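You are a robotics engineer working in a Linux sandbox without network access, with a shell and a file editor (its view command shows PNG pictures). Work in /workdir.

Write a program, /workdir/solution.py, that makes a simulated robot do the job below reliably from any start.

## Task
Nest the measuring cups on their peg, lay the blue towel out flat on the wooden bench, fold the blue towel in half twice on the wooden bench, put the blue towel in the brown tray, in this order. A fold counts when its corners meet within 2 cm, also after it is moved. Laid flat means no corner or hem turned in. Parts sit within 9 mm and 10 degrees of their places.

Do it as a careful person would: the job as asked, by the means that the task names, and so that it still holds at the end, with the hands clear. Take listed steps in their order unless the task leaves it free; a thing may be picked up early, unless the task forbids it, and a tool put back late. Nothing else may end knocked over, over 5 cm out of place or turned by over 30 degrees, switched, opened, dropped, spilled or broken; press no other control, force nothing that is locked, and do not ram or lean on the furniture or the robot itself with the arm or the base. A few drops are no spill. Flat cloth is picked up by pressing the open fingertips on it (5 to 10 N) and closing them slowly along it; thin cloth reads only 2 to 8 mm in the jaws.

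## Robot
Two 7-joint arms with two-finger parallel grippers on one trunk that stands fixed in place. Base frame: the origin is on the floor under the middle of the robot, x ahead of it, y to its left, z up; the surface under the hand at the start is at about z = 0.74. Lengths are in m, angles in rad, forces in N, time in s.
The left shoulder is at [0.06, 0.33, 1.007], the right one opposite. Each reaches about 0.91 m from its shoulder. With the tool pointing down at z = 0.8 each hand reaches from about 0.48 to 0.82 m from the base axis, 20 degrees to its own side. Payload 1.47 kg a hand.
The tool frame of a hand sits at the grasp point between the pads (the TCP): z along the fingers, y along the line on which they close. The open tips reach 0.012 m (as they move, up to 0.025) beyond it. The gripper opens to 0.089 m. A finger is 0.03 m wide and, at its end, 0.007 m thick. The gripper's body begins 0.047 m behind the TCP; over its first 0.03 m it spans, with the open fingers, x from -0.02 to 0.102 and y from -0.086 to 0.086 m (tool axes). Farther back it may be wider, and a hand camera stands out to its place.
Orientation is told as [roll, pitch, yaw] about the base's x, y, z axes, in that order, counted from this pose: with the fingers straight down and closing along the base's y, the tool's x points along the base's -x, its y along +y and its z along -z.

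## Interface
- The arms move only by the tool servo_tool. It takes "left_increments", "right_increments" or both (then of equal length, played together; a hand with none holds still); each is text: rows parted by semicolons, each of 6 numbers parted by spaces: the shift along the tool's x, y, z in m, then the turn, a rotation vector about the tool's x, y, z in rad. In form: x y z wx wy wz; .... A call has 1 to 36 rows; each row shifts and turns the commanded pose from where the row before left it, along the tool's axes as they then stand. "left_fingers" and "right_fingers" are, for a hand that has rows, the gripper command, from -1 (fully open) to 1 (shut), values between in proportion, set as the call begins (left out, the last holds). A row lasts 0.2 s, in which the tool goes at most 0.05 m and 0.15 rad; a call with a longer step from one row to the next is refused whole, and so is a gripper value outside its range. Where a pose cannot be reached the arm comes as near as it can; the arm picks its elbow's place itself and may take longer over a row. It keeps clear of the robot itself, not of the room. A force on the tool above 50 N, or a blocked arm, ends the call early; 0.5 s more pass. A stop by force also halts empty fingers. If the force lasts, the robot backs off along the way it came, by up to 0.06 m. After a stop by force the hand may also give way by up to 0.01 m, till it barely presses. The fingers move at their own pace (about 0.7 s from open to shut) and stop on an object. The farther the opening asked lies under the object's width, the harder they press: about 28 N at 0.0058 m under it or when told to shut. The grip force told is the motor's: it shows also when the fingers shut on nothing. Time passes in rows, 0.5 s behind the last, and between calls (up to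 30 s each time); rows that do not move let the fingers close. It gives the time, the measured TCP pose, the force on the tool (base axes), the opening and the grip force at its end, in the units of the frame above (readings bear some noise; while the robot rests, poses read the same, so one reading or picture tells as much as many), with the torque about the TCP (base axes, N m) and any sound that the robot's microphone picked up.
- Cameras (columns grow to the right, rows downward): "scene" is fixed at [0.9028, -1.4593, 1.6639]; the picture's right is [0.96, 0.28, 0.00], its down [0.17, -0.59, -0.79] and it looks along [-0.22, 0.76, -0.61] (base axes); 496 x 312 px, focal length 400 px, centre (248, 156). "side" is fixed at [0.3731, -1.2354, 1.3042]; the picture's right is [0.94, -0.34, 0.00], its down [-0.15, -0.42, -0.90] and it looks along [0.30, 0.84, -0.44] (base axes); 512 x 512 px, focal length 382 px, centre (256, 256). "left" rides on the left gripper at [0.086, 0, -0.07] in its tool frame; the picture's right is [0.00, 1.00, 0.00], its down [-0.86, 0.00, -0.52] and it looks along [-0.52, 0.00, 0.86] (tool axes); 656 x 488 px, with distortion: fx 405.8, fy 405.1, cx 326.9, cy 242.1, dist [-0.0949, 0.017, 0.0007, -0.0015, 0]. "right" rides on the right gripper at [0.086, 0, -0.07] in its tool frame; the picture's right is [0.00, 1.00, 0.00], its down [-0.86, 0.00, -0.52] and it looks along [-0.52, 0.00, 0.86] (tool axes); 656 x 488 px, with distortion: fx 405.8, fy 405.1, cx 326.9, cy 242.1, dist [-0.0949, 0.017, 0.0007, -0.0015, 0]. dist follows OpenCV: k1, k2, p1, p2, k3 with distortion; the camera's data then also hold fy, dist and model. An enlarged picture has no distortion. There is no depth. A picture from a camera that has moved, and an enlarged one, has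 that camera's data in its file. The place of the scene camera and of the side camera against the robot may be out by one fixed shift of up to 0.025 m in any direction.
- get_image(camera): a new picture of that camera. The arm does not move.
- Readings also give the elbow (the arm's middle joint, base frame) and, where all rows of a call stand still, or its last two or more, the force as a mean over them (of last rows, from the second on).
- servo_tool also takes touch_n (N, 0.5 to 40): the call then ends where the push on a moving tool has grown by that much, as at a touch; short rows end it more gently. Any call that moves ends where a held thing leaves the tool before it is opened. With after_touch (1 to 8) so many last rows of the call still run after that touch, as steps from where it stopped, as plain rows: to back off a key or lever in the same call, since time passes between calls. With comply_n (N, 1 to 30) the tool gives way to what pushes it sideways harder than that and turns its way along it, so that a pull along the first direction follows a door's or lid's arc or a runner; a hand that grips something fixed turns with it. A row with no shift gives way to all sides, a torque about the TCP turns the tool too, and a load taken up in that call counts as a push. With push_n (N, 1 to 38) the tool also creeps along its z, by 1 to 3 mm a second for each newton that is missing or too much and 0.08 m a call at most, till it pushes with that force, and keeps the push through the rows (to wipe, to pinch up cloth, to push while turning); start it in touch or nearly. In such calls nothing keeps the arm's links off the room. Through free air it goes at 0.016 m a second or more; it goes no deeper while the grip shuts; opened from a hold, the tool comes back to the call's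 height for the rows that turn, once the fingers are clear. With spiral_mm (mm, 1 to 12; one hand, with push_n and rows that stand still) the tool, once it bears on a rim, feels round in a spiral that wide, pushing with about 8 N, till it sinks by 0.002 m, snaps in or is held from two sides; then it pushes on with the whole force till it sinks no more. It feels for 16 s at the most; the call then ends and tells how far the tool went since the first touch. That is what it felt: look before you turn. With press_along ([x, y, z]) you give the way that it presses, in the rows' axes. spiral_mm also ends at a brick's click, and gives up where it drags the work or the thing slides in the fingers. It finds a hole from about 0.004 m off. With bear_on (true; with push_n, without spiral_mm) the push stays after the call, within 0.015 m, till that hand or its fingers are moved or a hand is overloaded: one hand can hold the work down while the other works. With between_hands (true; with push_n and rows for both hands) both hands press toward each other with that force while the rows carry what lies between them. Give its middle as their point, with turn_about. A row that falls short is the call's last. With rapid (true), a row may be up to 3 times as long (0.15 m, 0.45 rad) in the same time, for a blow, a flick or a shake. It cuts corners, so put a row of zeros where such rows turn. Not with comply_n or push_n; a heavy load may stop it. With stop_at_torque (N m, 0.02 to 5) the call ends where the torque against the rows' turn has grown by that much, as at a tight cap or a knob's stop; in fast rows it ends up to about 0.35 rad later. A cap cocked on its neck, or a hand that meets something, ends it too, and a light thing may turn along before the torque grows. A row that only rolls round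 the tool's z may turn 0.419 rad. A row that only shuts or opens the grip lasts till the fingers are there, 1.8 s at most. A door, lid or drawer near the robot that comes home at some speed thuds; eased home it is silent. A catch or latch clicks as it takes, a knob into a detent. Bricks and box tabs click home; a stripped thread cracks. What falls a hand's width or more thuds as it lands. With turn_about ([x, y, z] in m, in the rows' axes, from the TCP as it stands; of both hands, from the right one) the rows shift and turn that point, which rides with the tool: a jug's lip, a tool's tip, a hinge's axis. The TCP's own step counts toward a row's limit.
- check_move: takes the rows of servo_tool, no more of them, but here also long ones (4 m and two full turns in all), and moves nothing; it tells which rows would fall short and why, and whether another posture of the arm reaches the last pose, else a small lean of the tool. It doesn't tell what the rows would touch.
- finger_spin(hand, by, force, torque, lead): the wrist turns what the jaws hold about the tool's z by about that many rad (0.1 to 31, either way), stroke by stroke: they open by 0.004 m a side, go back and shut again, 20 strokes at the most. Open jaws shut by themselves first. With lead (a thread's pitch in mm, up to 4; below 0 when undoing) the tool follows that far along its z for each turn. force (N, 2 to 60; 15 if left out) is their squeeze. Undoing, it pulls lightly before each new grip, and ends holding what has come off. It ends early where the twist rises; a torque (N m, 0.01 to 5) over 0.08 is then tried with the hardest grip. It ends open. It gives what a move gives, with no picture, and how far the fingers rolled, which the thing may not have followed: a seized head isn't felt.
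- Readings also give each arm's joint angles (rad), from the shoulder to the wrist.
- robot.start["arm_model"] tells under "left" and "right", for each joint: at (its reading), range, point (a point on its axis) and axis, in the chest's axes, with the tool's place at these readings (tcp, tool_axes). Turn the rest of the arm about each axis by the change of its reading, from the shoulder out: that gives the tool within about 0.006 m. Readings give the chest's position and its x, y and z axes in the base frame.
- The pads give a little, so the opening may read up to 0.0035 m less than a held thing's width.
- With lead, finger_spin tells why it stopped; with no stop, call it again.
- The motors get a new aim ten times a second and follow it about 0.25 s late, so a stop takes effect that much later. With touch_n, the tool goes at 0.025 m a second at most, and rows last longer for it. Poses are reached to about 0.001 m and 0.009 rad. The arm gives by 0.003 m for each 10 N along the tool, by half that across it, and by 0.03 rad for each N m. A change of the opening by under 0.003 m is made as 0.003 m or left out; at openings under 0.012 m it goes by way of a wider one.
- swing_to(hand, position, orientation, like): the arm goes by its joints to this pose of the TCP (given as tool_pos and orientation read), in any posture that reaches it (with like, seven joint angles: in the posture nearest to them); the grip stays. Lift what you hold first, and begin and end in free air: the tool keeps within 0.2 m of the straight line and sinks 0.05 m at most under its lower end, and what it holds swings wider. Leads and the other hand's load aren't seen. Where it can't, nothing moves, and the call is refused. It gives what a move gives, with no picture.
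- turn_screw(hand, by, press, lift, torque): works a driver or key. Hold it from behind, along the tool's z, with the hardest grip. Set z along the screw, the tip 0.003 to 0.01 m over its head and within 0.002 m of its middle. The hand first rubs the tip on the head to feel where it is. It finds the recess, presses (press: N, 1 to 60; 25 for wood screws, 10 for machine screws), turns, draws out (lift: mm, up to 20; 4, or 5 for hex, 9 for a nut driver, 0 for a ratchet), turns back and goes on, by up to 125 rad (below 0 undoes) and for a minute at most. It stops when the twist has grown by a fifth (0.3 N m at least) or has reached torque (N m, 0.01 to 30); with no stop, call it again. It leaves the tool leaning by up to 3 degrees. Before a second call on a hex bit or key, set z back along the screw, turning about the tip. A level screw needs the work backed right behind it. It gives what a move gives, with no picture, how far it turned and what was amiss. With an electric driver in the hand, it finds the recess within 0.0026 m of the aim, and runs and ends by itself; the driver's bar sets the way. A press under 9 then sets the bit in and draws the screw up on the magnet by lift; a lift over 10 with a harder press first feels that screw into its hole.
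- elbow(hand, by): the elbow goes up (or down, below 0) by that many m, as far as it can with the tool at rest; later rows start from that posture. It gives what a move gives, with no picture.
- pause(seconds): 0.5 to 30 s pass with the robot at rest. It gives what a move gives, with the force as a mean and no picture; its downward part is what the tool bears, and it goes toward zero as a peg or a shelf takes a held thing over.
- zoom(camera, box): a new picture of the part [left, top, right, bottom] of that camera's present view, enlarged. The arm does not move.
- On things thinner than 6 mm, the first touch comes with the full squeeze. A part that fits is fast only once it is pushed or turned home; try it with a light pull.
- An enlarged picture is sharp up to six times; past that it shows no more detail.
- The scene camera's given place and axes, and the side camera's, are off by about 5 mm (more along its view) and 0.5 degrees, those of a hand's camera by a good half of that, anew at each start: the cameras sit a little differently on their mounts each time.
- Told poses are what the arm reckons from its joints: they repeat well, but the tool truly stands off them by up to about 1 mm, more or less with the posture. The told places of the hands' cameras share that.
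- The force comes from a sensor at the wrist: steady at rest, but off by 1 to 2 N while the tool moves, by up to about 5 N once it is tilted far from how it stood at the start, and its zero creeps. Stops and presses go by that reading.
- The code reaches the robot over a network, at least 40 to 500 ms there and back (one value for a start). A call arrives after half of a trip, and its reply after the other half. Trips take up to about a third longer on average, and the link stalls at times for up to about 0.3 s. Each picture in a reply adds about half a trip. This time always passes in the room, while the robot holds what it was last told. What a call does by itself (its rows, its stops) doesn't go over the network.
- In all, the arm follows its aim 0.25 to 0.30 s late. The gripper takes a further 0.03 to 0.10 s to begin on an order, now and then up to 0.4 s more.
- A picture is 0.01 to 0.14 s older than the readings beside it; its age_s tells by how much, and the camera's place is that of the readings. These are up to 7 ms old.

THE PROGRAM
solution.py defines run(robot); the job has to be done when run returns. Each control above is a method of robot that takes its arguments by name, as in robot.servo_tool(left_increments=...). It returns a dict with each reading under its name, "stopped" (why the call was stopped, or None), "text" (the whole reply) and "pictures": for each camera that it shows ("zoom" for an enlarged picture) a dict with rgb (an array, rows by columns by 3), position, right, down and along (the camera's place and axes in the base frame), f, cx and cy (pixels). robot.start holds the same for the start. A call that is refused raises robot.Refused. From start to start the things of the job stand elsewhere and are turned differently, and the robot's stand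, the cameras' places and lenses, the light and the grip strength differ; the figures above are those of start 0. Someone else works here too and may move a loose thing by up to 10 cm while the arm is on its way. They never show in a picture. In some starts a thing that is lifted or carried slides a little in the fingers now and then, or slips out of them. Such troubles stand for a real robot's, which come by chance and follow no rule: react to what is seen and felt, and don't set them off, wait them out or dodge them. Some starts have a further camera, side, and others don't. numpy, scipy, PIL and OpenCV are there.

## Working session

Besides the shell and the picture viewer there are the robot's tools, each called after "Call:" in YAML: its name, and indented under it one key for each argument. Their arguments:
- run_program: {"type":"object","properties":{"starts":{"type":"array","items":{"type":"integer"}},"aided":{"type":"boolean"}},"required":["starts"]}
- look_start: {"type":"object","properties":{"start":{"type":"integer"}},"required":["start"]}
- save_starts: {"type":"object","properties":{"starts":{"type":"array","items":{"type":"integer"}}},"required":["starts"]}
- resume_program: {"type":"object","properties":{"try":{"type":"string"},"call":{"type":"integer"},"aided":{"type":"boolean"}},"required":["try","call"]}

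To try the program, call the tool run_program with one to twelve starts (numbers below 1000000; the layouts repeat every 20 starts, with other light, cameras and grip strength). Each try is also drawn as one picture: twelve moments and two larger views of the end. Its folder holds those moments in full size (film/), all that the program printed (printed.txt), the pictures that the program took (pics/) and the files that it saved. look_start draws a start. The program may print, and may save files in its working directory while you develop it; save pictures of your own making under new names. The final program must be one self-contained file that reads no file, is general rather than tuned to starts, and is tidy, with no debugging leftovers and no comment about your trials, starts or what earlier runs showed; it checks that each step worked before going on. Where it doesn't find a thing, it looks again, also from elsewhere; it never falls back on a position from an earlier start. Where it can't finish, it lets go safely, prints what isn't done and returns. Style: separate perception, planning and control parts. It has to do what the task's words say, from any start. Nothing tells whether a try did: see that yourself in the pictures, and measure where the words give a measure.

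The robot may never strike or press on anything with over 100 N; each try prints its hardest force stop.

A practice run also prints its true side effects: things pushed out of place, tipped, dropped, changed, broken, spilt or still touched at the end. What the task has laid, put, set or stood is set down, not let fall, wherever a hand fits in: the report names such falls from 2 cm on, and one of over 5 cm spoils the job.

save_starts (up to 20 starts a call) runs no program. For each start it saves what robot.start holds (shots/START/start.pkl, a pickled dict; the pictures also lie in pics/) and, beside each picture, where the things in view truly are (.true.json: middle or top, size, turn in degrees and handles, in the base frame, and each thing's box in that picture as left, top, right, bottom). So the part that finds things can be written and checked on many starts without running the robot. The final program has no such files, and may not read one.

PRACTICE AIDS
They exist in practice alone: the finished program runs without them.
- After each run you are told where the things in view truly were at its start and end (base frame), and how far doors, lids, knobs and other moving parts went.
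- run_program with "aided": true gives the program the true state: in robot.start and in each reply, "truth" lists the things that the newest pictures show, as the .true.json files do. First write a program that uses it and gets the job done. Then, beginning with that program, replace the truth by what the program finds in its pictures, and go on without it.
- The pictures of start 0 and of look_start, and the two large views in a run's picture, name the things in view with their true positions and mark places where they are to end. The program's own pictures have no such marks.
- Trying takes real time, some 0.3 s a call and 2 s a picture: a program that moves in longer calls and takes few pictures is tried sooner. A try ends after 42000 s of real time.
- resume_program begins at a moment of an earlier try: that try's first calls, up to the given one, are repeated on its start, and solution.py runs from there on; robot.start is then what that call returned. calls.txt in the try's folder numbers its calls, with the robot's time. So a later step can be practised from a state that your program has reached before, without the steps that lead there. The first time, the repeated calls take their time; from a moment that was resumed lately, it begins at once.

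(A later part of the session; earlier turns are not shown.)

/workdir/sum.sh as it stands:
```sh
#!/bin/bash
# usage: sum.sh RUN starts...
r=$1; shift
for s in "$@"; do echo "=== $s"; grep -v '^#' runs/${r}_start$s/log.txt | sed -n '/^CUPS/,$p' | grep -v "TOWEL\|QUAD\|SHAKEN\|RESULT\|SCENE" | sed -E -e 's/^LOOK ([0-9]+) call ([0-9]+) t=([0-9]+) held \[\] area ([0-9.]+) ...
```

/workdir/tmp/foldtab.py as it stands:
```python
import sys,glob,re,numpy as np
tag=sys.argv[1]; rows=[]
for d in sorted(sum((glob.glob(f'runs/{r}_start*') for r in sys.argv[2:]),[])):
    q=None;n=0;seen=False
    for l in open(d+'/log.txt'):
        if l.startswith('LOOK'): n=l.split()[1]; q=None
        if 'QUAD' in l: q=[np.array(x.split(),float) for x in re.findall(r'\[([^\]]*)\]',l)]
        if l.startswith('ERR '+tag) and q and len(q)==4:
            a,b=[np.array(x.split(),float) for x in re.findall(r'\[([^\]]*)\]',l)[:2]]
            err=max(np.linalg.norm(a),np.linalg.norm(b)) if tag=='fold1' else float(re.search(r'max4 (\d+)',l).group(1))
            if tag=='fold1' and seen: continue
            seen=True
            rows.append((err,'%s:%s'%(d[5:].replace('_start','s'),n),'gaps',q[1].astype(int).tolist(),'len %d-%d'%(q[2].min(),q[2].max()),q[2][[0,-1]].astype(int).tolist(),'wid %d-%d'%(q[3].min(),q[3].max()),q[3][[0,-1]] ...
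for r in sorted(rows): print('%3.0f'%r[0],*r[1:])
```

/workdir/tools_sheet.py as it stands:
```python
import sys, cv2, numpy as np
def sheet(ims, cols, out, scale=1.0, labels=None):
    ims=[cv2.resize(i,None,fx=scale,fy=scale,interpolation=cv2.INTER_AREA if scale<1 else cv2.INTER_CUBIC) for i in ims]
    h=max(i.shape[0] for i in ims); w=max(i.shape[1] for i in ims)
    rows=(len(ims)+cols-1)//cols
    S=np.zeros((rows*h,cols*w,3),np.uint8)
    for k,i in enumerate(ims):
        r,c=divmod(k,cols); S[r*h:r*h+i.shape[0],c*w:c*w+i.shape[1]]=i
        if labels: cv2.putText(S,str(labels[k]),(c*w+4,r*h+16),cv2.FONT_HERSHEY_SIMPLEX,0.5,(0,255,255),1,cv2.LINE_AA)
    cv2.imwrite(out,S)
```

```bash
cd /workdir && ./sum.sh 039 40 41 42 43 44 45 46 47 48 50 51 | grep -v "^ *$" | cut -c1-200; for k in fold1 fold2 tray; do echo $k; python3 tmp/foldtab.py $k 039; done
```

```text
=== 40
CUPS True TRAY [ 0.474 -0.553] 0.179 None ATTEMPT 0 lane -0.154 width 0.525 [ 0.529 -0.114] 0.0
L1 c107 t167 open 0.22  blind 0.87 f [-1, -1] lean [np.float64(0.0), np.float64(0.0)] P 0.0053/0.0032 [19.7, 28.3] S0.26
L2 c128 t210 open 0.43  edge -0.15 f [1, 1] lean [np.float64(0.0), np.float64(0.0)] P 0.0032/0.0032 [12.8, 3.7] S0.293
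L3 c149 t252 open 0.7  hem -0.84 f [1, 1] lean [np.float64(0.0), np.float64(0.0)] P 0.0035/0.0 [27.7, 23.1]
L4 c163 t279 open 0.71  hem -0.35 f [1, 1] lean [np.float64(0.0), np.float64(0.0)] P 0.0045/0.0032 [27.6, 2.9] S0.257
L5 c182 t322 open 0.73  smooth far [array([133.,  12.]), array([158.,   7.])]
L6 c190 t339 open 1.0   CORNERS [[-1, 4, 0], [7, 5, 10], [0, 1, 1], [1, 1, 0]] near [0, 3] flat True  smooth near [array([-6.,  0.]), array([-4., -2.])]
L7 c197 t354 open 1.0   CORNERS [[-2, 4, 0], [7, 4, 10], [1, 0, 1], [-1, 0, 0]] near [0, 3] flat True  fold1 P 0.0027/0.0027 [5.9, 6.2]   PEEK 1 hang [ 0.216 -0.113  0.779] [[-7, -166, 37], [13, -160,
L8 c219 t397 open 0.52 ERR fold1 pairs [-1. -3.  2.] [ 0. -5.  2.] max4 338 flat4 338 top 0.749 [[0, -169, 2], [1, -166, 0], [-1, 170, 0], [-1, 164, 2]]  fold2   M before y [-166, -163, 172, 167] x [-
L9 c250 t456 open 0.26 ERR fold2 pairs [-1.  2. -2.] [17.  0.  4.] max4 21 flat4 21 top 0.77 [[6, -1, 0], [7, -3, 2], [-15, 2, 0], [3, 2, 4]] CLOSEUP call 252 TRAY [ 0.473 -0.551] 0.179 None  carry [ 
L10 c272 t497 open 0.26 ERR tray pairs [ 1.  1. -1.] [  0. -19.   2.] max4 19 flat4 19 top 0.769 [[-1, -4, 6], [-2, -5, 7], [2, 14, 8], [2, -6, 10]] CLOSEUP call 274 END () t=504 
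=== 41
CUPS True TRAY [ 0.459 -0.417] -0.231 None ATTEMPT 0 lane -0.049 width 0.451 [ 0.532 -0.029] 0.0
L1 c95 t141 open 0.29  blind 0.91 f [-1, -1] lean [np.float64(0.0), np.float64(0.0)] P 0.0036/0.005 [8.3, 27.3] S0.336
L2 c118 t190 open 0.43  edge 0.06 f [1, 1] lean [np.float64(0.0), np.float64(0.0)] P 0.0036/0.0029 [8.9, 10.5] S0.197
L3 c139 t234 open 0.46  edge -0.08 f [-1, -1] lean [np.float64(0.0), np.float64(0.0)] P 0.0032/0.0025 [12.2, 12.9] S0.3
L4 c160 t282 open 0.37  edge 0.03 f [1, 1] lean [np.float64(0.0), np.float64(0.0)] P 0.0076/0.0029 [26.1, 11.1] S0.272
L5 c181 t322 open 0.47  hem -0.89 f [1, 1] lean [np.float64(0.0), np.float64(0.0)] P 0.0029/0.0029 [9.6, 3.6] S0.293
L6 c200 t362 open 0.75  smooth far [array([161.,  14.]), array([162.,   8.])]
L7 c207 t382 open 1.0   CORNERS [[5, 3, 0], [6, 10, 18], [-3, 1, 1], [2, 4, 0]] near [0, 3] flat True  smooth near [array([-5., -2.]), array([-5.,  1.])]
L8 c214 t396 open 1.0   CORNERS [[3, 3, 0], [6, 11, 18], [-2, 2, 1], [1, 5, 0]] near [0, 3] flat True  fold1 P 0.0029/0.0029 [20.6, 5.4]   PEEK 1 hang [ 0.228 -0.027  0.78 ] [[-14, -170, 38], [11, -14
L9 c236 t439 open 0.51 ERR fold1 pairs [ 2. -3.  2.] [ 1. -3.  2.] max4 338 flat4 338 top 0.747 [[1, -169, 2], [-1, -166, 0], [-1, 169, 0], [0, 166, 2]]  fold2   M before y [-168, -165, 170, 167] x [-
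L10 c266 t499 open 0.26 ERR fold2 pairs [ 5.  0. -2.] [11. -4.  0.] max4 16 flat4 16 top 0.763 [[6, -2, 0], [1, -2, 2], [-9, 4, 3], [2, -1, 3]] CLOSEUP call 268 TRAY [ 0.457 -0.414] -0.231 None  carry
L11 c288 t539 open 0.26 ERR tray pairs [-1. -3. -2.] [-3. -6.  1.] max4 12 flat4 12 top 0.765 [[-3, -4, 6], [-2, -1, 8], [4, 6, 8], [1, 0, 9]] CLOSEUP call 291 END () t=550 
=== 42
CUPS True TRAY [ 0.426 -0.418] -0.071 None ATTEMPT 0 lane -0.089 width 0.413 [ 0.481 -0.089] 0.0
L1 c94 t170 open 0.27  blind 0.84 f [-1, -1] lean [np.float64(0.0), np.float64(0.0)] P 0.0027/0.0039 [4.7, 22.8] S0.336
L2 c115 t222 open 0.48  edge -0.05 f [1, 1] lean [np.float64(0.0), np.float64(0.0)] P 0.0027/0.0033 [23.0, 3.3] S0.216
L3 c136 t270 open 0.42  hem -0.87 f [1, 1] lean [np.float64(0.0), np.float64(0.0)] P 0.0027/0.0024 [23.3, 22.7] S0.266
L4 c155 t313 open 0.79  smooth far [array([140.,  10.]), array([140.,   8.])]
L5 c162 t334 open 1.0   CORNERS [[-1, 6, 0], [11, 10, 19], [2, -1, 0], [-1, 2, 0]] near [0, 3] flat True  smooth near [array([-7., -3.]), array([-3.,  3.])]
L6 c169 t350 open 1.0   CORNERS [[-2, 5, 0], [12, 11, 20], [3, 0, 0], [-2, 2, 0]] near [0, 3] flat True  fold1 P 0.0033/0.0027 [3.2, 8.6]   PEEK 1 hang [ 0.19  -0.088  0.778] [[-8, -171, 38], [6, -157
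L7 c191 t403 open 0.51 ERR fold1 pairs [ 0. -4.  1.] [ 0. -5.  2.] max4 341 flat4 341 top 0.748 [[-2, -170, 1], [-2, -166, 0], [2, 171, 0], [2, 166, 2]]  fold2   M before y [-168, -164, 173, 168] x [-
L8 c221 t462 open 0.26 ERR fold2 pairs [ 5.  5. -3.] [14.  2.  3.] max4 14 flat4 14 top 0.762 [[1, 4, 0], [-4, -1, 3], [-5, -2, 5], [9, 0, 8]] CLOSEUP call 223 TRAY [ 0.426 -0.418] -0.071 None  carry 
L9 c243 t505 open 0.26 ERR tray pairs [ 1. -3. -2.] [ 2. -8.  5.] max4 10 flat4 8 top 0.762 [[0, -1, 6], [-1, 2, 8], [0, 4, 10], [2, -4, 15]] CLOSEUP call 246 END () t=518 
=== 43
CUPS True TRAY [ 0.474 -0.388] -0.311 None  shove -0.1376260889624264 TRAY [ 0.448 -0.518] -0.311 None ATTEMPT 0 lane -0.163 width 0.407 [ 0.529 -0.163] 0.0
L1 c102 t187 open 0.33  blind 0.95 f [1, 1] lean [np.float64(0.0), np.float64(0.0)] P 0.004/0.0059 [27.4, 11.8] S0.181
L2 c125 t231 open 0.68  hem -0.47 f [-1, -1] lean [np.float64(0.0), np.float64(0.0)] P 0.0028/0.0028 [4.6, 11.4] S0.297
L3 c144 t274 open 0.75  smooth far [array([153.,   9.]), array([160.,   2.])]
L4 c151 t294 open 1.0   CORNERS [[0, 3, 1], [1, 5, 0], [1, -1, 0], [2, 1, 12]] near [1, 2] flat True  smooth near [array([-6., -2.]), array([-4.,  2.])]
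L5 c158 t309 open 1.0   CORNERS [[0, 4, 1], [1, 5, 0], [0, -1, 0], [2, 2, 12]] near [1, 2] flat True  fold1 P 0.0028/0.0031 [10.2, 4.4]   PEEK 1 hang [ 0.22  -0.16   0.777] [[9, -167, 33], [-8, -167, 
L6 c180 t353 open 0.53 ERR fold1 pairs [ 0.  0. -2.] [ 0.  0. -1.] max4 338 flat4 338 top 0.745 [[-1, -169, 0], [-1, -169, 2], [1, 169, 1], [1, 169, 0]]  fold2   M before y [-167, -167, 171, 171] x [-
L7 c211 t407 open 0.26 ERR fold2 pairs [ -4. -10.   2.] [-4.  3. -1.] max4 13 flat4 13 top 0.754 [[0, -2, 2], [4, 8, 0], [0, -4, 4], [-4, -1, 3]] CLOSEUP call 213 TRAY [ 0.448 -0.518] -0.311 None  car
L8 c233 t446 open 0.26 ERR tray pairs [-2.  5.  2.] [ 3.  6. -2.] max4 7 flat4 7 top 0.763 [[-1, 2, 8], [1, -3, 6], [-2, -3, 11], [1, 3, 9]] CLOSEUP call 235  shove 0.12984173307365898 END () t=474 
=== 44
CUPS True TRAY [ 0.398 -0.418] 0.169 None ATTEMPT 0 lane -0.088 width 0.389 [ 0.478 -0.083] 0.1
L1 c94 t161 open 0.26  blind 0.97 f [-1, -1] lean [np.float64(0.0), np.float64(0.0)] P 0.0028/0.0036 [28.0, 3.5] S0.305
L2 c117 t215 open 0.42  edge 0.06 f [1, 1] lean [np.float64(0.0), np.float64(0.0)] P 0.0032/0.0028 [7.2, 6.9] S0.181
L3 c138 t263 open 0.45  edge 0.17 f [1, 1] lean [np.float64(0.0), np.float64(0.0)] P 0.0028/0.0028 [3.4, 13.4] S0.196
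L4 c159 t307 open 0.79  hem -0.41 f [-1, -1] lean [np.float64(0.0), np.float64(0.0)] P 0.0028/0.0024 [5.0, 6.3] S0.295
L5 c179 t350 open 0.76  smooth far [array([158.,  19.]), array([156.,  17.])]
L6 c186 t368 open 1.0   CORNERS [[1, -2, 0], [2, 4, 1], [0, 2, 0], [4, 6, 10]] near [1, 2] flat True  smooth near [array([-5., -2.]), array([-5.,  1.])]
L7 c193 t383 open 1.0   CORNERS [[1, -2, 0], [1, 4, 1], [0, 1, 0], [3, 7, 10]] near [1, 2] flat True  fold1 P 0.0028/0.0028 [5.4, 7.8]   PEEK 1 hang [ 0.188 -0.117  0.778] [[5, -169, 35], [-3, -160, 3
L8 c215 t428 open 0.52 ERR fold1 pairs [-1. -6. -2.] [ 1. -5. -1.] max4 343 flat4 343 top 0.75 [[17, -171, 0], [18, -165, 2], [-18, 170, 1], [-17, 165, 0]]  fold2   M before y [-172, -166, 171, 165] x
L9 c245 t488 open 0.26 ERR fold2 pairs [-4. -8.  1.] [-2.  4. -4.] max4 10 flat4 9 top 0.755 [[0, -4, 1], [4, 5, 0], [-1, -3, 6], [-3, 2, 2]] CLOSEUP call 247 TRAY [ 0.398 -0.418] 0.169 None  carry [ 
L10 c267 t526 open 0.26 ERR tray pairs [-4.  2.  1.] [ 2.  2. -3.] max4 7 flat4 4 top 0.764 [[-2, 1, 7], [2, -2, 6], [-1, -1, 12], [1, 2, 9]] CLOSEUP call 269 END () t=533 
=== 45
CUPS True TRAY [ 0.395 -0.432] -0.021 None ATTEMPT 0 lane -0.091 width 0.452 [ 0.478 -0.071] 0.0
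L1 c96 t168 open 0.29  blind 0.95 f [1, 1] lean [np.float64(0.0), np.float64(0.0)] P 0.0023/0.0031 [28.1, 5.4] S0.185
L2 c117 t216 open 0.56  blind 0.66 f [-1, -1] lean [np.float64(0.0), np.float64(0.0)] P 0.0027/0.0027 [4.9, 3.8] S0.266
L3 c138 t262 open 0.75  hem -0.83 f [1, 1] lean [np.float64(0.0), np.float64(0.0)] P 0.0027/0.0023 [7.8, 7.1] S0.295
L4 c157 t302 open 0.8  smooth far [array([138.,  -4.]), array([138.,  -3.])]
L5 c164 t322 open 1.0   CORNERS [[-1, 2, 0], [24, 23, 15], [6, 5, 0], [-3, 10, 0]] near [1, 2] flat False  smooth near [array([-6., -1.]), array([-4.,  2.])]
L6 c171 t338 open 1.0   CORNERS [[0, 3, 0], [13, 14, 20], [4, 5, 0], [-3, 9, 0]] near [1, 2] flat True  fold1 P 0.0027/0.0023 [4.7, 28.9]   PEEK 1 hang [ 0.172 -0.071  0.778] [[15, 170, 33], [-16, 155
L7 c193 t382 open 0.52 ERR fold1 pairs [-10.  21. -22.] [-4.  4. -1.] max4 340 flat4 340 top 0.763 [[-2, 174, 0], [9, 153, 22], [-2, -166, 6], [-6, -162, 5]]  fold2   M before y [174, 153, -166, -162]
L8 c223 t439 open 0.26 ERR fold2 pairs [-10. -26. -15.] [-11.   2.   0.] max4 36 flat4 29 top 0.766 [[-5, -6, 7], [5, 20, 22], [6, -9, 0], [-5, -7, 0]] CLOSEUP call 225 TRAY [ 0.395 -0.432] -0.021 Non
L9 c245 t480 open 0.26 ERR tray pairs [-24.  22. -20.] [1. 6. 1.] max4 42 flat4 33 top 0.774 [[-6, 6, 13], [18, -16, 33], [-7, 1, 6], [-6, 7, 7]] CLOSEUP call 247 END () t=489 
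=== 46
CUPS True TRAY [ 0.427 -0.436] 0.039 None ATTEMPT 0 lane -0.082 width 0.472 [ 0.481 -0.052] 0.0
L1 c95 t169 open 0.26  blind 0.99 f [-1, -1] lean [np.float64(0.0), np.float64(0.0)] P 0.0059/0.0163 [13.7, 16.4] S0.337
L2 c116 t210 open 0.43  edge -0.07 f [1, 1] lean [np.float64(0.0), np.float64(0.0)] P 0.0037/0.003 [5.2, 7.6] S0.243
L3 c137 t262 open 0.51  hem -0.91 f [1, 1] lean [np.float64(0.0), np.float64(0.0)] P 0.0033/0.003 [9.7, 7.1] S0.29
L4 c156 t308 open 0.79  smooth far [array([139.,   8.]), array([143.,   6.])]
L5 c163 t327 open 1.0   CORNERS [[3, 7, 0], [26, 32, 24], [4, 0, 2], [1, 4, 0]] near [0, 3] flat False  hem -0.78 f [-1, -1] lean [np.float64(0.0), np.float64(0.0)] P 0.003/0.0022 [10.5, 8.6] S0.296
L6 c181 t368 open 0.73  smooth far [array([168.,  -3.]), array([168.,  -1.])]
L7 c188 t388 open 1.0   CORNERS [[-2, 4, 0], [3, 3, 0], [5, 2, 0], [1, 2, 8]] near [1, 2] flat True  smooth near [array([-4., -1.]), array([-6.,  2.])]
L8 c195 t404 open 1.0   CORNERS [[0, 3, 0], [2, 3, 0], [3, 2, 0], [2, 3, 8]] near [1, 2] flat True  fold1 P 0.0022/0.003 [20.7, 9.2]   PEEK 1 hang [ 0.19  -0.051  0.779] [[-1, -168, 34], [-5, -160, 40
L9 c217 t452 open 0.51 ERR fold1 pairs [ 1. -4. -2.] [-1. -1. -1.] max4 338 flat4 338 top 0.747 [[1, -170, 0], [-1, -166, 2], [1, 168, 1], [-1, 167, 0]]  fold2   M before y [-168, -164, 170, 169] x [-
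L10 c247 t516 open 0.26 ERR fold2 pairs [-4. -5.  1.] [-5.  0. -3.] max4 11 flat4 11 top 0.755 [[-1, 0, 1], [3, 5, 0], [1, -3, 5], [-4, -3, 2]] CLOSEUP call 249 TRAY [ 0.427 -0.436] 0.039 None  carry 
L11 c269 t559 open 0.26 ERR tray pairs [-1.  3.  1.] [ 0.  3. -2.] max4 7 flat4 6 top 0.761 [[1, 1, 7], [2, -3, 6], [-2, -1, 11], [-2, 3, 9]] CLOSEUP call 272 END () t=571 
=== 47
CUPS True TRAY [ 0.432 -0.47 ] -0.011 None ATTEMPT 0 lane -0.117 width 0.476 [ 0.478 -0.082] 0.0
L1 c94 t166 open 0.24  blind 1.15 f [-1, -1] lean [np.float64(0.0), np.float64(0.0)] P 0.0036/0.0032 [10.7, 27.6] S0.267
L2 c115 t216 open 0.45  hem -0.90 f [1, 1] lean [np.float64(0.0), np.float64(0.0)] P 0.0032/0.0029 [3.8, 6.2] S0.288
L3 c134 t264 open 0.79  smooth far [array([126.,   5.]), array([130.,  -2.])]
L4 c141 t282 open 1.0   CORNERS [[5, 4, 0], [7, 17, 19], [-3, 2, 3], [2, -1, 0]] near [0, 3] flat True  smooth near [array([-6., -1.]), array([-4.,  1.])]
L5 c148 t300 open 1.0   CORNERS [[3, 4, 0], [8, 16, 19], [-2, 1, 3], [2, -1, 0]] near [0, 3] flat True  fold1 P 0.0032/0.0029 [3.9, 6.8]   PEEK 1 hang [ 0.191 -0.079  0.778] [[-9, -170, 37], [6, -158,
L6 c170 t347 open 0.52 ERR fold1 pairs [ 1. -2.  1.] [ 0. -1.  2.] max4 337 flat4 337 top 0.746 [[0, -169, 4], [-1, -167, 3], [1, 168, 0], [1, 167, 2]]  fold2   M before y [-166, -164, 171, 170] x [-2
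L7 c200 t408 open 0.25 ERR fold2 pairs [12. -6.  0.] [-1. 17.  3.] max4 23 flat4 20 top 0.765 [[8, -6, 0], [-4, 0, 0], [-1, -6, 8], [-2, 11, 11]] CLOSEUP call 202 TRAY [ 0.433 -0.469] -0.001 None  car
L8 c223 t457 open 0.26 ERR tray pairs [-6. -7.  0.] [8. 1. 5.] max4 18 flat4 13 top 0.765 [[-5, -5, 6], [2, 2, 6], [-3, 2, 13], [6, 3, 18]] CLOSEUP call 225 END () t=465 
=== 48
CUPS True TRAY [ 0.458 -0.447] -0.081 None ATTEMPT 0 lane -0.073 width 0.500 [ 0.529 -0.033] 0.0
L1 c94 t155 open 0.3  blind 0.83 f [-1, -1] lean [np.float64(0.0), np.float64(0.0)] P 0.0048/0.004 [28.4, 27.3] S0.334
L2 c115 t198 open 0.42  edge -0.23 f [1, 1] lean [np.float64(0.0), np.float64(0.0)] P 0.0027/0.0027 [11.6, 10.7] S0.261
L3 c136 t243 open 0.53  hem -0.92 f [1, 1] lean [np.float64(0.0), np.float64(0.0)] P 0.0027/0.0027 [10.8, 7.7] S0.296
L4 c155 t287 open 0.77  smooth far [array([146.,   4.]), array([148.,  -2.])]
L5 c163 t311 open 1.0   CORNERS [[4, 4, 0], [2, 7, 8], [-2, -1, 0], [3, -1, 0]] near [0, 3] flat True  smooth near [array([-7., -0.]), array([-3.,  0.])]
L6 c170 t326 open 1.0   CORNERS [[2, 4, 0], [3, 5, 8], [-3, 1, 0], [3, -2, 0]] near [0, 3] flat True  fold1 P 0.0027/0.0027 [8.8, 9.6]   PEEK 1 hang [ 0.225 -0.033  0.778] [[-21, -169, 37], [8, -156, 
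L7 c192 t374 open 0.52 ERR fold1 pairs [-1. -6.  2.] [-3. -3.  1.] max4 340 flat4 340 top 0.748 [[-2, -171, 2], [-1, -165, 0], [3, 169, 0], [-1, 166, 1]]  fold2   M before y [-168, -162, 172, 169] x [
L8 c222 t431 open 0.26 ERR fold2 pairs [15. -9. -1.] [ 7. -2.  2.] max4 18 flat4 17 top 0.757 [[9, -5, 0], [-6, 4, 1], [-5, 1, 3], [2, -1, 5]] CLOSEUP call 224 TRAY [ 0.458 -0.447] -0.081 None  carry 
L9 c244 t472 open 0.26 ERR tray pairs [-10.  -6.   0.] [ 0. -1.  1.] max4 12 flat4 12 top 0.762 [[-6, -4, 7], [5, 2, 7], [1, 2, 9], [1, 1, 10]] CLOSEUP call 246 END () t=480 
=== 50
CUPS True TRAY [ 0.426 -0.449] 0.189 None ATTEMPT 0 lane -0.105 width 0.414 [ 0.481 -0.105] 0.0
L1 c104 t178 open 0.26  blind 0.90 f [-1, -1] lean [np.float64(0.0), np.float64(0.0)] P 0.0052/0.0044 [24.1, 23.9] S0.324
L2 c125 t222 open 0.41  edge -0.17 f [1, 1] lean [np.float64(0.0), np.float64(0.0)] P 0.0032/0.0028 [23.9, 5.1] S0.212
L3 c149 t275 open 0.46  hem -0.90 f [1, 1] lean [np.float64(0.0), np.float64(0.0)] P 0.0076/0.0028 [14.6, 7.4] S0.28
L4 c168 t317 open 0.75  smooth far [array([150.,  -1.]), array([151.,  -6.])]
L5 c175 t336 open 0.99   CORNERS [[5, -1, 0], [30, 22, 0], [0, 5, 0], [3, 3, 0]] near [0, 3] flat False  smooth near [array([-4.,  0.]), array([-6., -0.])]
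L6 c182 t351 open 1.0   CORNERS [[4, 1, 0], [31, 23, 0], [-1, 4, 0], [2, 4, 0]] near [0, 3] flat False  hem -0.81 f [-1, -1] lean [np.float64(0.0), np.float64(0.0)] P 0.0028/0.0028 [10.4, 8.3] S0.296
L7 c200 t389 open 0.73  smooth far [array([168.,   0.]), array([164.,   0.])]
L8 c207 t407 open 1.0   CORNERS [[2, 0, 0], [14, 8, 14], [3, 2, 0], [-1, 4, 2]] near [1, 2] flat True  smooth near [array([-4., -0.]), array([-6.,  0.])]
L9 c214 t422 open 1.0   CORNERS [[4, 0, 0], [8, 5, 13], [1, 2, 0], [-1, 5, 2]] near [1, 2] flat True  fold1 P 0.0028/0.0024 [4.8, 24.0]   PEEK 1 hang [ 0.179 -0.106  0.778] [[5, -169, 34], [-27, -162,
L10 c236 t469 open 0.5 ERR fold1 pairs [ -6.  -7. -15.] [-1. -1. -2.] max4 338 flat4 338 top 0.756 [[0, -170, 0], [6, -164, 15], [-2, 168, 2], [-3, 166, 0]]  fold2   M before y [-170, -163, 168, 167] 
L11 c266 t520 open 0.26 ERR fold2 pairs [-8. -5.  3.] [-4.  2. -5.] max4 12 flat4 10 top 0.754 [[-3, -1, 3], [5, 4, 0], [0, -2, 9], [-4, 0, 4]] CLOSEUP call 268 TRAY [ 0.426 -0.449] 0.189 None  carry 
L12 c288 t557 open 0.26 ERR tray pairs [-3.  3.  4.] [ 1.  3. -2.] max4 8 flat4 5 top 0.764 [[-1, 1, 10], [3, -2, 6], [-2, -1, 13], [-1, 2, 11]] CLOSEUP call 290 END () t=564 
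=== 51
CUPS True TRAY [ 0.475 -0.365] 0.359 None  shove -0.04613970048800907 TRAY [ 0.485 -0.404] 0.359 None ATTEMPT 0 lane -0.044 width 0.408 [ 0.529 -0.044] 0.0
L1 c102 t163 open 0.27  blind 0.87 f [1, 1] lean [np.float64(0.0), np.float64(0.0)] P 0.0028/0.0032 [3.9, 22.8] S0.18
L2 c123 t207 open 0.49  edge 0.14 f [-1, -1] lean [np.float64(0.0), np.float64(0.0)] P 0.0028/0.0028 [12.1, 9.0] S0.336
L3 c144 t255 open 0.81  edge -0.22 f [1, 1] lean [np.float64(0.0), np.float64(0.0)] P 0.0023/0.0028 [7.3, 5.8] S0.261
L4 c165 t299 open 0.69  hem -0.96 f [1, 1] lean [np.float64(0.0), np.float64(0.0)] P 0.0/0.0023 [0.0, 9.7]
L5 c179 t325 open 0.68  hem -0.43 f [1, 1] lean [np.float64(0.0), np.float64(0.0)] P 0.0028/0.0028 [14.9, 23.1] S0.295
L6 c198 t363 open 0.76  smooth far [array([154., -10.]), array([155.,  -9.])]
L7 c207 t384 open 1.0   CORNERS [[3, 2, 0], [5, 2, 16], [0, 4, 0], [0, 4, 0]] near [0, 3] flat True  smooth near [array([-6., -1.]), array([-4.,  2.])]
L8 c214 t397 open 1.0   CORNERS [[3, 1, 0], [5, 3, 16], [1, 4, 0], [-2, 4, 0]] near [0, 3] flat True  fold1 P 0.0028/0.0028 [5.5, 9.8]   PEEK 1 hang [ 0.216 -0.045  0.778] [[-9, -171, 40], [16, -161, 
L9 c236 t441 open 0.51 ERR fold1 pairs [ 3. -1.  1.] [-1. -3.  1.] max4 339 flat4 339 top 0.747 [[2, -169, 1], [-1, -168, 0], [0, 170, 0], [-1, 167, 1]]  fold2   M before y [-170, -169, 169, 166] x [-
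L10 c266 t490 open 0.26 ERR fold2 pairs [ 4.  7. -1.] [ 8. -1.  2.] max4 9 flat4 9 top 0.754 [[3, 5, 0], [-2, -2, 1], [-5, -1, 2], [4, -2, 4]] CLOSEUP call 268 TRAY [ 0.485 -0.406] 0.359 None  carry [
L11 c288 t524 open 0.26 ERR tray pairs [ 5. -4. -1.] [ 1. -3.  2.] max4 7 flat4 6 top 0.761 [[3, -3, 6], [-2, 1, 7], [-1, 2, 9], [0, -1, 11]] CLOSEUP call 290  shove 0.03876539365793019 END () t=543 
fold1
  2 039s43:6 gaps [2, 5, 4, 3] len 230-232 [232, 232] wid 338-340 [338, 340] ([0.0, 0.0, -2.0], [0.0, 0.0, -1.0])
  2 039s47:6 gaps [1, 3, 5, 3] len 230-232 [232, 230] wid 336-340 [336, 340] ([1.0, -2.0, 1.0], [0.0, -1.0, 2.0])
  3 039s51:9 gaps [1, 3, 8, 3] len 228-232 [232, 230] wid 336-342 [338, 340] ([3.0, -1.0, 1.0], [-1.0, -3.0, 1.0])
  4 039s41:9 gaps [3, 3, 9, 2] len 228-232 [232, 230] wid 336-342 [336, 342] ([2.0, -3.0, 2.0], [1.0, -3.0, 2.0])
  5 039s46:9 gaps [3, 5, 8, 1] len 230-232 [232, 232] wid 336-342 [338, 342] ([1.0, -4.0, -2.0], [-1.0, -1.0, -1.0])
  5 039s40:8 gaps [1, 3, 6, 1] len 230-232 [230, 230] wid 338-340 [338, 340] ([-1.0, -3.0, 2.0], [0.0, -5.0, 2.0])
  5 039s42:7 gaps [1, 4, 7, 3] len 228-232 [230, 230] wid 336-342 [336, 342] ([0.0, -4.0, 1.0], [0.0, -5.0, 2.0])
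  6 039s44:8 gaps [3, 6, 5, 3] len 229-233 [233, 232] wid 336-346 [336, 346] ([-1.0, -6.0, -2.0], [1.0, -5.0, -1.0])
  6 039s48:7 gaps [1, 7, 6, 1] len 228-230 [230, 230] wid 336-342 [338, 342] ([-1.0, -6.0, 2.0], [-3.0, -3.0, 1.0])
 18 039s50:10 gaps [1, 5, 6, 2] len 232-232 [232, 232] wid 338-342 [340, 340] ([-6.0, -7.0, -15.0], [-1.0, -1.0, -2.0])
 32 039s45:7 gaps [1, 7, 10, 2] len 228-232 [230, 230] wid 336-344 [336, 344] ([-10.0, 21.0, -22.0], [-4.0, 4.0, -1.0])
fold2
  9 039s51:10 gaps [2, 5, 5, 6] len 172-176 [172, 174] wid 225-231 [227, 230] [[3, 5, 0], [-2, -2, 1], [-5, -1, 2], [4, -2, 4]]
 10 039s44:9 gaps [3, 8, 5, 3] len 172-175 [172, 173] wid 224-232 [226, 232] [[0, -4, 1], [4, 5, 0], [-1, -3, 6], [-3, 2, 2]]
 11 039s46:10 gaps [2, 5, 7, 2] len 173-175 [174, 173] wid 226-235 [229, 235] [[-1, 0, 1], [3, 5, 0], [1, -3, 5], [-4, -3, 2]]
 12 039s50:11 gaps [3, 5, 4, 4] len 172-176 [172, 173] wid 225-233 [229, 233] [[-3, -1, 3], [5, 4, 0], [0, -2, 9], [-4, 0, 4]]
 13 039s43:7 gaps [3, 5, 5, 3] len 171-175 [174, 173] wid 227-233 [229, 233] [[0, -2, 2], [4, 8, 0], [0, -4, 4], [-4, -1, 3]]
 14 039s42:8 gaps [3, 5, 4, 9] len 170-178 [172, 170] wid 225-231 [229, 229] [[1, 4, 0], [-4, -1, 3], [-5, -2, 5], [9, 0, 8]]
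 16 039s41:10 gaps [2, 5, 9, 7] len 172-177 [172, 173] wid 223-231 [225, 231] [[6, -2, 0], [1, -2, 2], [-9, 4, 3], [2, -1, 3]]
 18 039s48:8 gaps [2, 5, 9, 5] len 172-176 [174, 172] wid 223-233 [225, 230] [[9, -5, 0], [-6, 4, 1], [-5, 1, 3], [2, -1, 5]]
 21 039s40:9 gaps [4, 4, 8, 7] len 172-179 [172, 175] wid 225-233 [229, 230] [[6, -1, 0], [7, -3, 2], [-15, 2, 0], [3, 2, 4]]
 23 039s47:7 gaps [2, 6, 5, 7] len 172-177 [172, 173] wid 221-231 [225, 231] [[8, -6, 0], [-4, 0, 0], [-1, -6, 8], [-2, 11, 11]]
 36 039s45:8 gaps [2, 5, 6, 5] len 171-177 [174, 171] wid 222-231 [228, 230] [[-5, -6, 7], [5, 20, 22], [6, -9, 0], [-5, -7, 0]]
tray
  7 039s43:8 gaps [4, 3, 5, 3] len 230-235 [234, 231] wid 174-179 [177, 177] [[-1, 2, 8], [1, -3, 6], [-2, -3, 11], [1, 3, 9]]
  7 039s44:10 gaps [5, 5, 6, 3] len 226-235 [235, 230] wid 175-178 [177, 178] [[-2, 1, 7], [2, -2, 6], [-1, -1, 12], [1, 2, 9]]
  7 039s46:11 gaps [6, 4, 3, 1] len 228-236 [236, 230] wid 176-177 [177, 176] [[1, 1, 7], [2, -3, 6], [-2, -1, 11], [-2, 3, 9]]
  7 039s51:11 gaps [3, 4, 5, 4] len 230-235 [235, 231] wid 175-178 [178, 177] [[3, -3, 6], [-2, 1, 7], [-1, 2, 9], [0, -1, 11]]
  8 039s50:12 gaps [4, 4, 5, 3] len 228-237 [237, 230] wid 175-178 [177, 176] [[-1, 1, 10], [3, -2, 6], [-2, -1, 13], [-1, 2, 11]]
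 10 039s42:9 gaps [2, 3, 7, 4] len 231-235 [235, 231] wid 175-181 [179, 177] [[0, -1, 6], [-1, 2, 8], [0, 4, 10], [2, -4, 15]]
 12 039s41:11 gaps [3, 7, 5, 3] len 229-236 [236, 229] wid 175-179 [176, 179] [[-3, -4, 6], [-2, -1, 8], [4, 6, 8], [1, 0, 9]]
 12 039s48:9 gaps [3, 8, 2, 4] len 229-237 [237, 231] wid 176-179 [177, 176] [[-6, -4, 7], [5, 2, 7], [1, 2, 9], [1, 1, 10]]
 18 039s47:8 gaps [2, 4, 4, 3] len 229-236 [236, 230] wid 174-178 [178, 176] [[-5, -5, 6], [2, 2, 6], [-3, 2, 13], [6, 3, 18]]
 19 039s40:10 gaps [1, 8, 4, 6] len 230-236 [234, 232] wid 176-180 [176, 180] [[-1, -4, 6], [-2, -5, 7], [2, 14, 8], [2, -6, 10]]
 42 039s45:9 gaps [3, 3, 3, 3] len 230-234 [234, 230] wid 174-177 [175, 174] [[-6, 6, 13], [18, -16, 33], [-7, 1, 6], [-6, 7, 7]]
```

```bash
cd /workdir && ./sum.sh 039 49 | grep -v "^ *$" | cut -c1-230; cat maps.py; python3 maps.py 039 8 0.62 "" 49
```

```text
=== 49
CUPS True TRAY [ 0.404 -0.401] 0.199 None ATTEMPT 0 lane -0.058 width 0.408 [ 0.478 -0.058] 0.0
L1 c151 t289 open 0.29  blind 1.19 f [1, 1] lean [np.float64(0.0), np.float64(0.0)] P 0.003/0.0042 [5.0, 10.0] S0.179
L2 c172 t341 open 0.53  edge -0.22 f [-1, -1] lean [np.float64(0.0), np.float64(0.0)] P 0.0049/0.0023 [27.9, 3.3] S0.235
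L3 c193 t394 open 0.55  edge -0.07 f [1, 1] lean [np.float64(0.0), np.float64(0.0)] P 0.0027/0.0027 [5.9, 7.6] S0.269
L4 c214 t442 open 0.73  edge -0.10 f [-1, -1] lean [np.float64(0.0), np.float64(0.0)] P 0.0027/0.0023 [6.1, 3.8] S0.269
L5 c235 t489 open 0.73  hem -0.42 f [-1, -1] lean [np.float64(0.0), np.float64(0.0)] P 0.0019/0.0 [6.5, 0.1]
L6 c250 t528 open 0.71  edge -0.23 f [-1, -1] lean [np.float64(0.0), np.float64(0.0)] P 0.0042/0.003 [27.2, 11.0] S0.279
L7 c271 t578 open 0.67  edge -0.25 f [1, 1] lean [np.float64(0.0), np.float64(0.0)] P 0.0027/0.0023 [6.2, 5.2] S0.266
L8 c292 t624 open 0.71  hem -0.94 f [1, 1] lean [np.float64(0.0), np.float64(0.0)] P 0.0023/0.0027 [4.4, 7.4] S0.296
L9 c312 t674 open 0.7  hem -0.87 f [1, 1] lean [np.float64(0.0), np.float64(0.0)] P 0.003/0.0141 [21.2, 27.8] S0.295
L10 c332 t715 open 0.63  edge -0.16 f [-1, -1] lean [np.float64(0.0), np.float64(0.0)] P 0.0027/0.0027 [7.0, 28.1] S0.335
L11 c354 t769 open 0.72  hem -0.37 f [-1, -1] lean [np.float64(0.0), np.float64(0.0)] P 0.0015/0.0027 [28.3, 3.5] S0.246
L12 c374 t820 open 0.71  edge -0.23 f [-1, -1] lean [np.float64(0.0), np.float64(0.0)] P 0.0042/0.0027 [27.7, 11.6] S0.261
L13 c395 t872 open 0.61  hem -0.86 f [1, 1] lean [np.float64(0.0), np.float64(0.0)] P 0.0019/0.0027 [28.5, 7.6] S0.295
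L14 c415 t926 open 0.7  hem -0.40 f [-1, -1] lean [np.float64(0.0), np.float64(0.0)] P 0.0023/0.0023 [6.2, 5.7] S0.294
L15 c436 t975 open 0.71  hem -0.38 f [-1, -1] lean [np.float64(0.0), np.float64(0.0)] P 0.0027/0.0 [6.2, 0.1]
L16 c450 t1006 open 0.67  edge -0.20 f [1, 1] lean [np.float64(0.0), np.float64(0.0)] P 0.0023/0.0076 [27.9, 22.6] S0.313
L17 c471 t1050 open 0.61  hem -0.39 f [-1, -1] lean [np.float64(0.0), np.float64(0.0)] P 0.0027/0.0023 [7.0, 3.9] S0.297
L18 c491 t1100 open 0.67  hem -0.43 f [-1, -1] lean [np.float64(0.0), np.float64(0.0)] P 0.0019/0.0019 [13.2, 27.8] S0.295
L19 c511 t1146 open 0.72  hem -0.35 f [-1, -1] lean [np.float64(0.0), np.float64(0.0)] P 0.0027/0.0019 [4.3, 10.2] S0.296
L20 c531 t1191 open 0.63  edge -0.24 f [-1, -1] lean [np.float64(0.0), np.float64(0.0)] P 0.0027/0.0023 [10.3, 12.3] S0.283
L21 c552 t1242 open 0.61  hem -0.41 f [-1, -1] lean [np.float64(0.0), np.float64(0.0)] P 0.0027/0.0027 [12.1, 28.2] S0.295
L22 c574 t1293 open 0.7  hem -0.78 f [1, 1] lean [np.float64(0.0), np.float64(0.15)] P 0.0027/0.0049 [6.9, 28.2] S0.296
L23 c594 t1336 open 0.54  edge -0.18 f [-1, -1] lean [np.float64(0.0), np.float64(0.0)] P 0.0034/0.0027 [8.4, 11.7] S0.292
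L24 c615 t1387 open 0.64  edge -0.25 f [-1, -1] lean [np.float64(0.0), np.float64(0.0)] P 0.0046/0.0034 [7.3, 10.5] S0.319
L25 c636 t1440 open 0.62  edge -0.25 f [1, 1] lean [np.float64(0.0), np.float64(0.0)] P 0.0068/0.0023 [15.8, 3.6] S0.255
L26 c657 t1490 open 0.64  hem -0.45 f [-1, -1] lean [np.float64(0.0), np.float64(0.0)] P 0.0129/0.0023 [28.0, 27.9] S0.296
L27 c677 t1534 open 0.77  hem -0.32 f [-1, -1] lean [np.float64(0.0), np.float64(0.0)] P 0.0027/0.0027 [5.2, 7.1] S0.296
L28 c697 t1579 open 0.66  hem -0.43 f [-1, -1] lean [np.float64(0.0), np.float64(0.0)] P 0.0023/0.0023 [7.9, 5.7] S0.296
L29 c718 t1630 open 0.71  hem -0.34 f [-1, -1] lean [np.float64(0.0), np.float64(0.0)] P 0.0023/0.0019 [7.7, 5.2] S0.298
L30 c740 t1681 open 0.72  hem -0.36 f [-1, -1] lean [np.float64(0.0), np.float64(0.0)] P 0.0023/0.0023 [10.9, 5.4] S0.294 END ('lay the towel flat', 'fold the towel in half', 'fold it in half again', 'put the towel in th
import sys,glob,re
from tools_sheet import *
# usage: maps.py run cols scale [filter] [starts]
run,cols,scale=sys.argv[1:4]; flt=sys.argv[4] if sys.argv[4:] else ''; ims=[];lab=[]
for d in sorted(glob.glob(f'runs/{run}_*'),key=lambda d:int(re.search(r'start(\d+)',d).group(1))):
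    s=re.search(r'start(\d+)',d).group(1)
    if sys.argv[5:] and s not in sys.argv[5:]: continue
    act=''
    for line in open(d+'/log.txt'):
        if line.startswith('ACTION'): act=' '.join(line.split()[1:3])
        if line.startswith('LOOK'):
            n=int(line.split()[1]); key=act+' | '+line
            if re.search(flt,key): ims.append(cv2.imread(f'{d}/map_{n:02d}.png')); lab.append(f'{s}/{n} {act}')
import os
if os.path.exists('tmp/a.png'): os.remove('tmp/a.png')
print(len(ims)); sheet(ims[:36],int(cols),'tmp/a.png',float(scale),lab)
30
```

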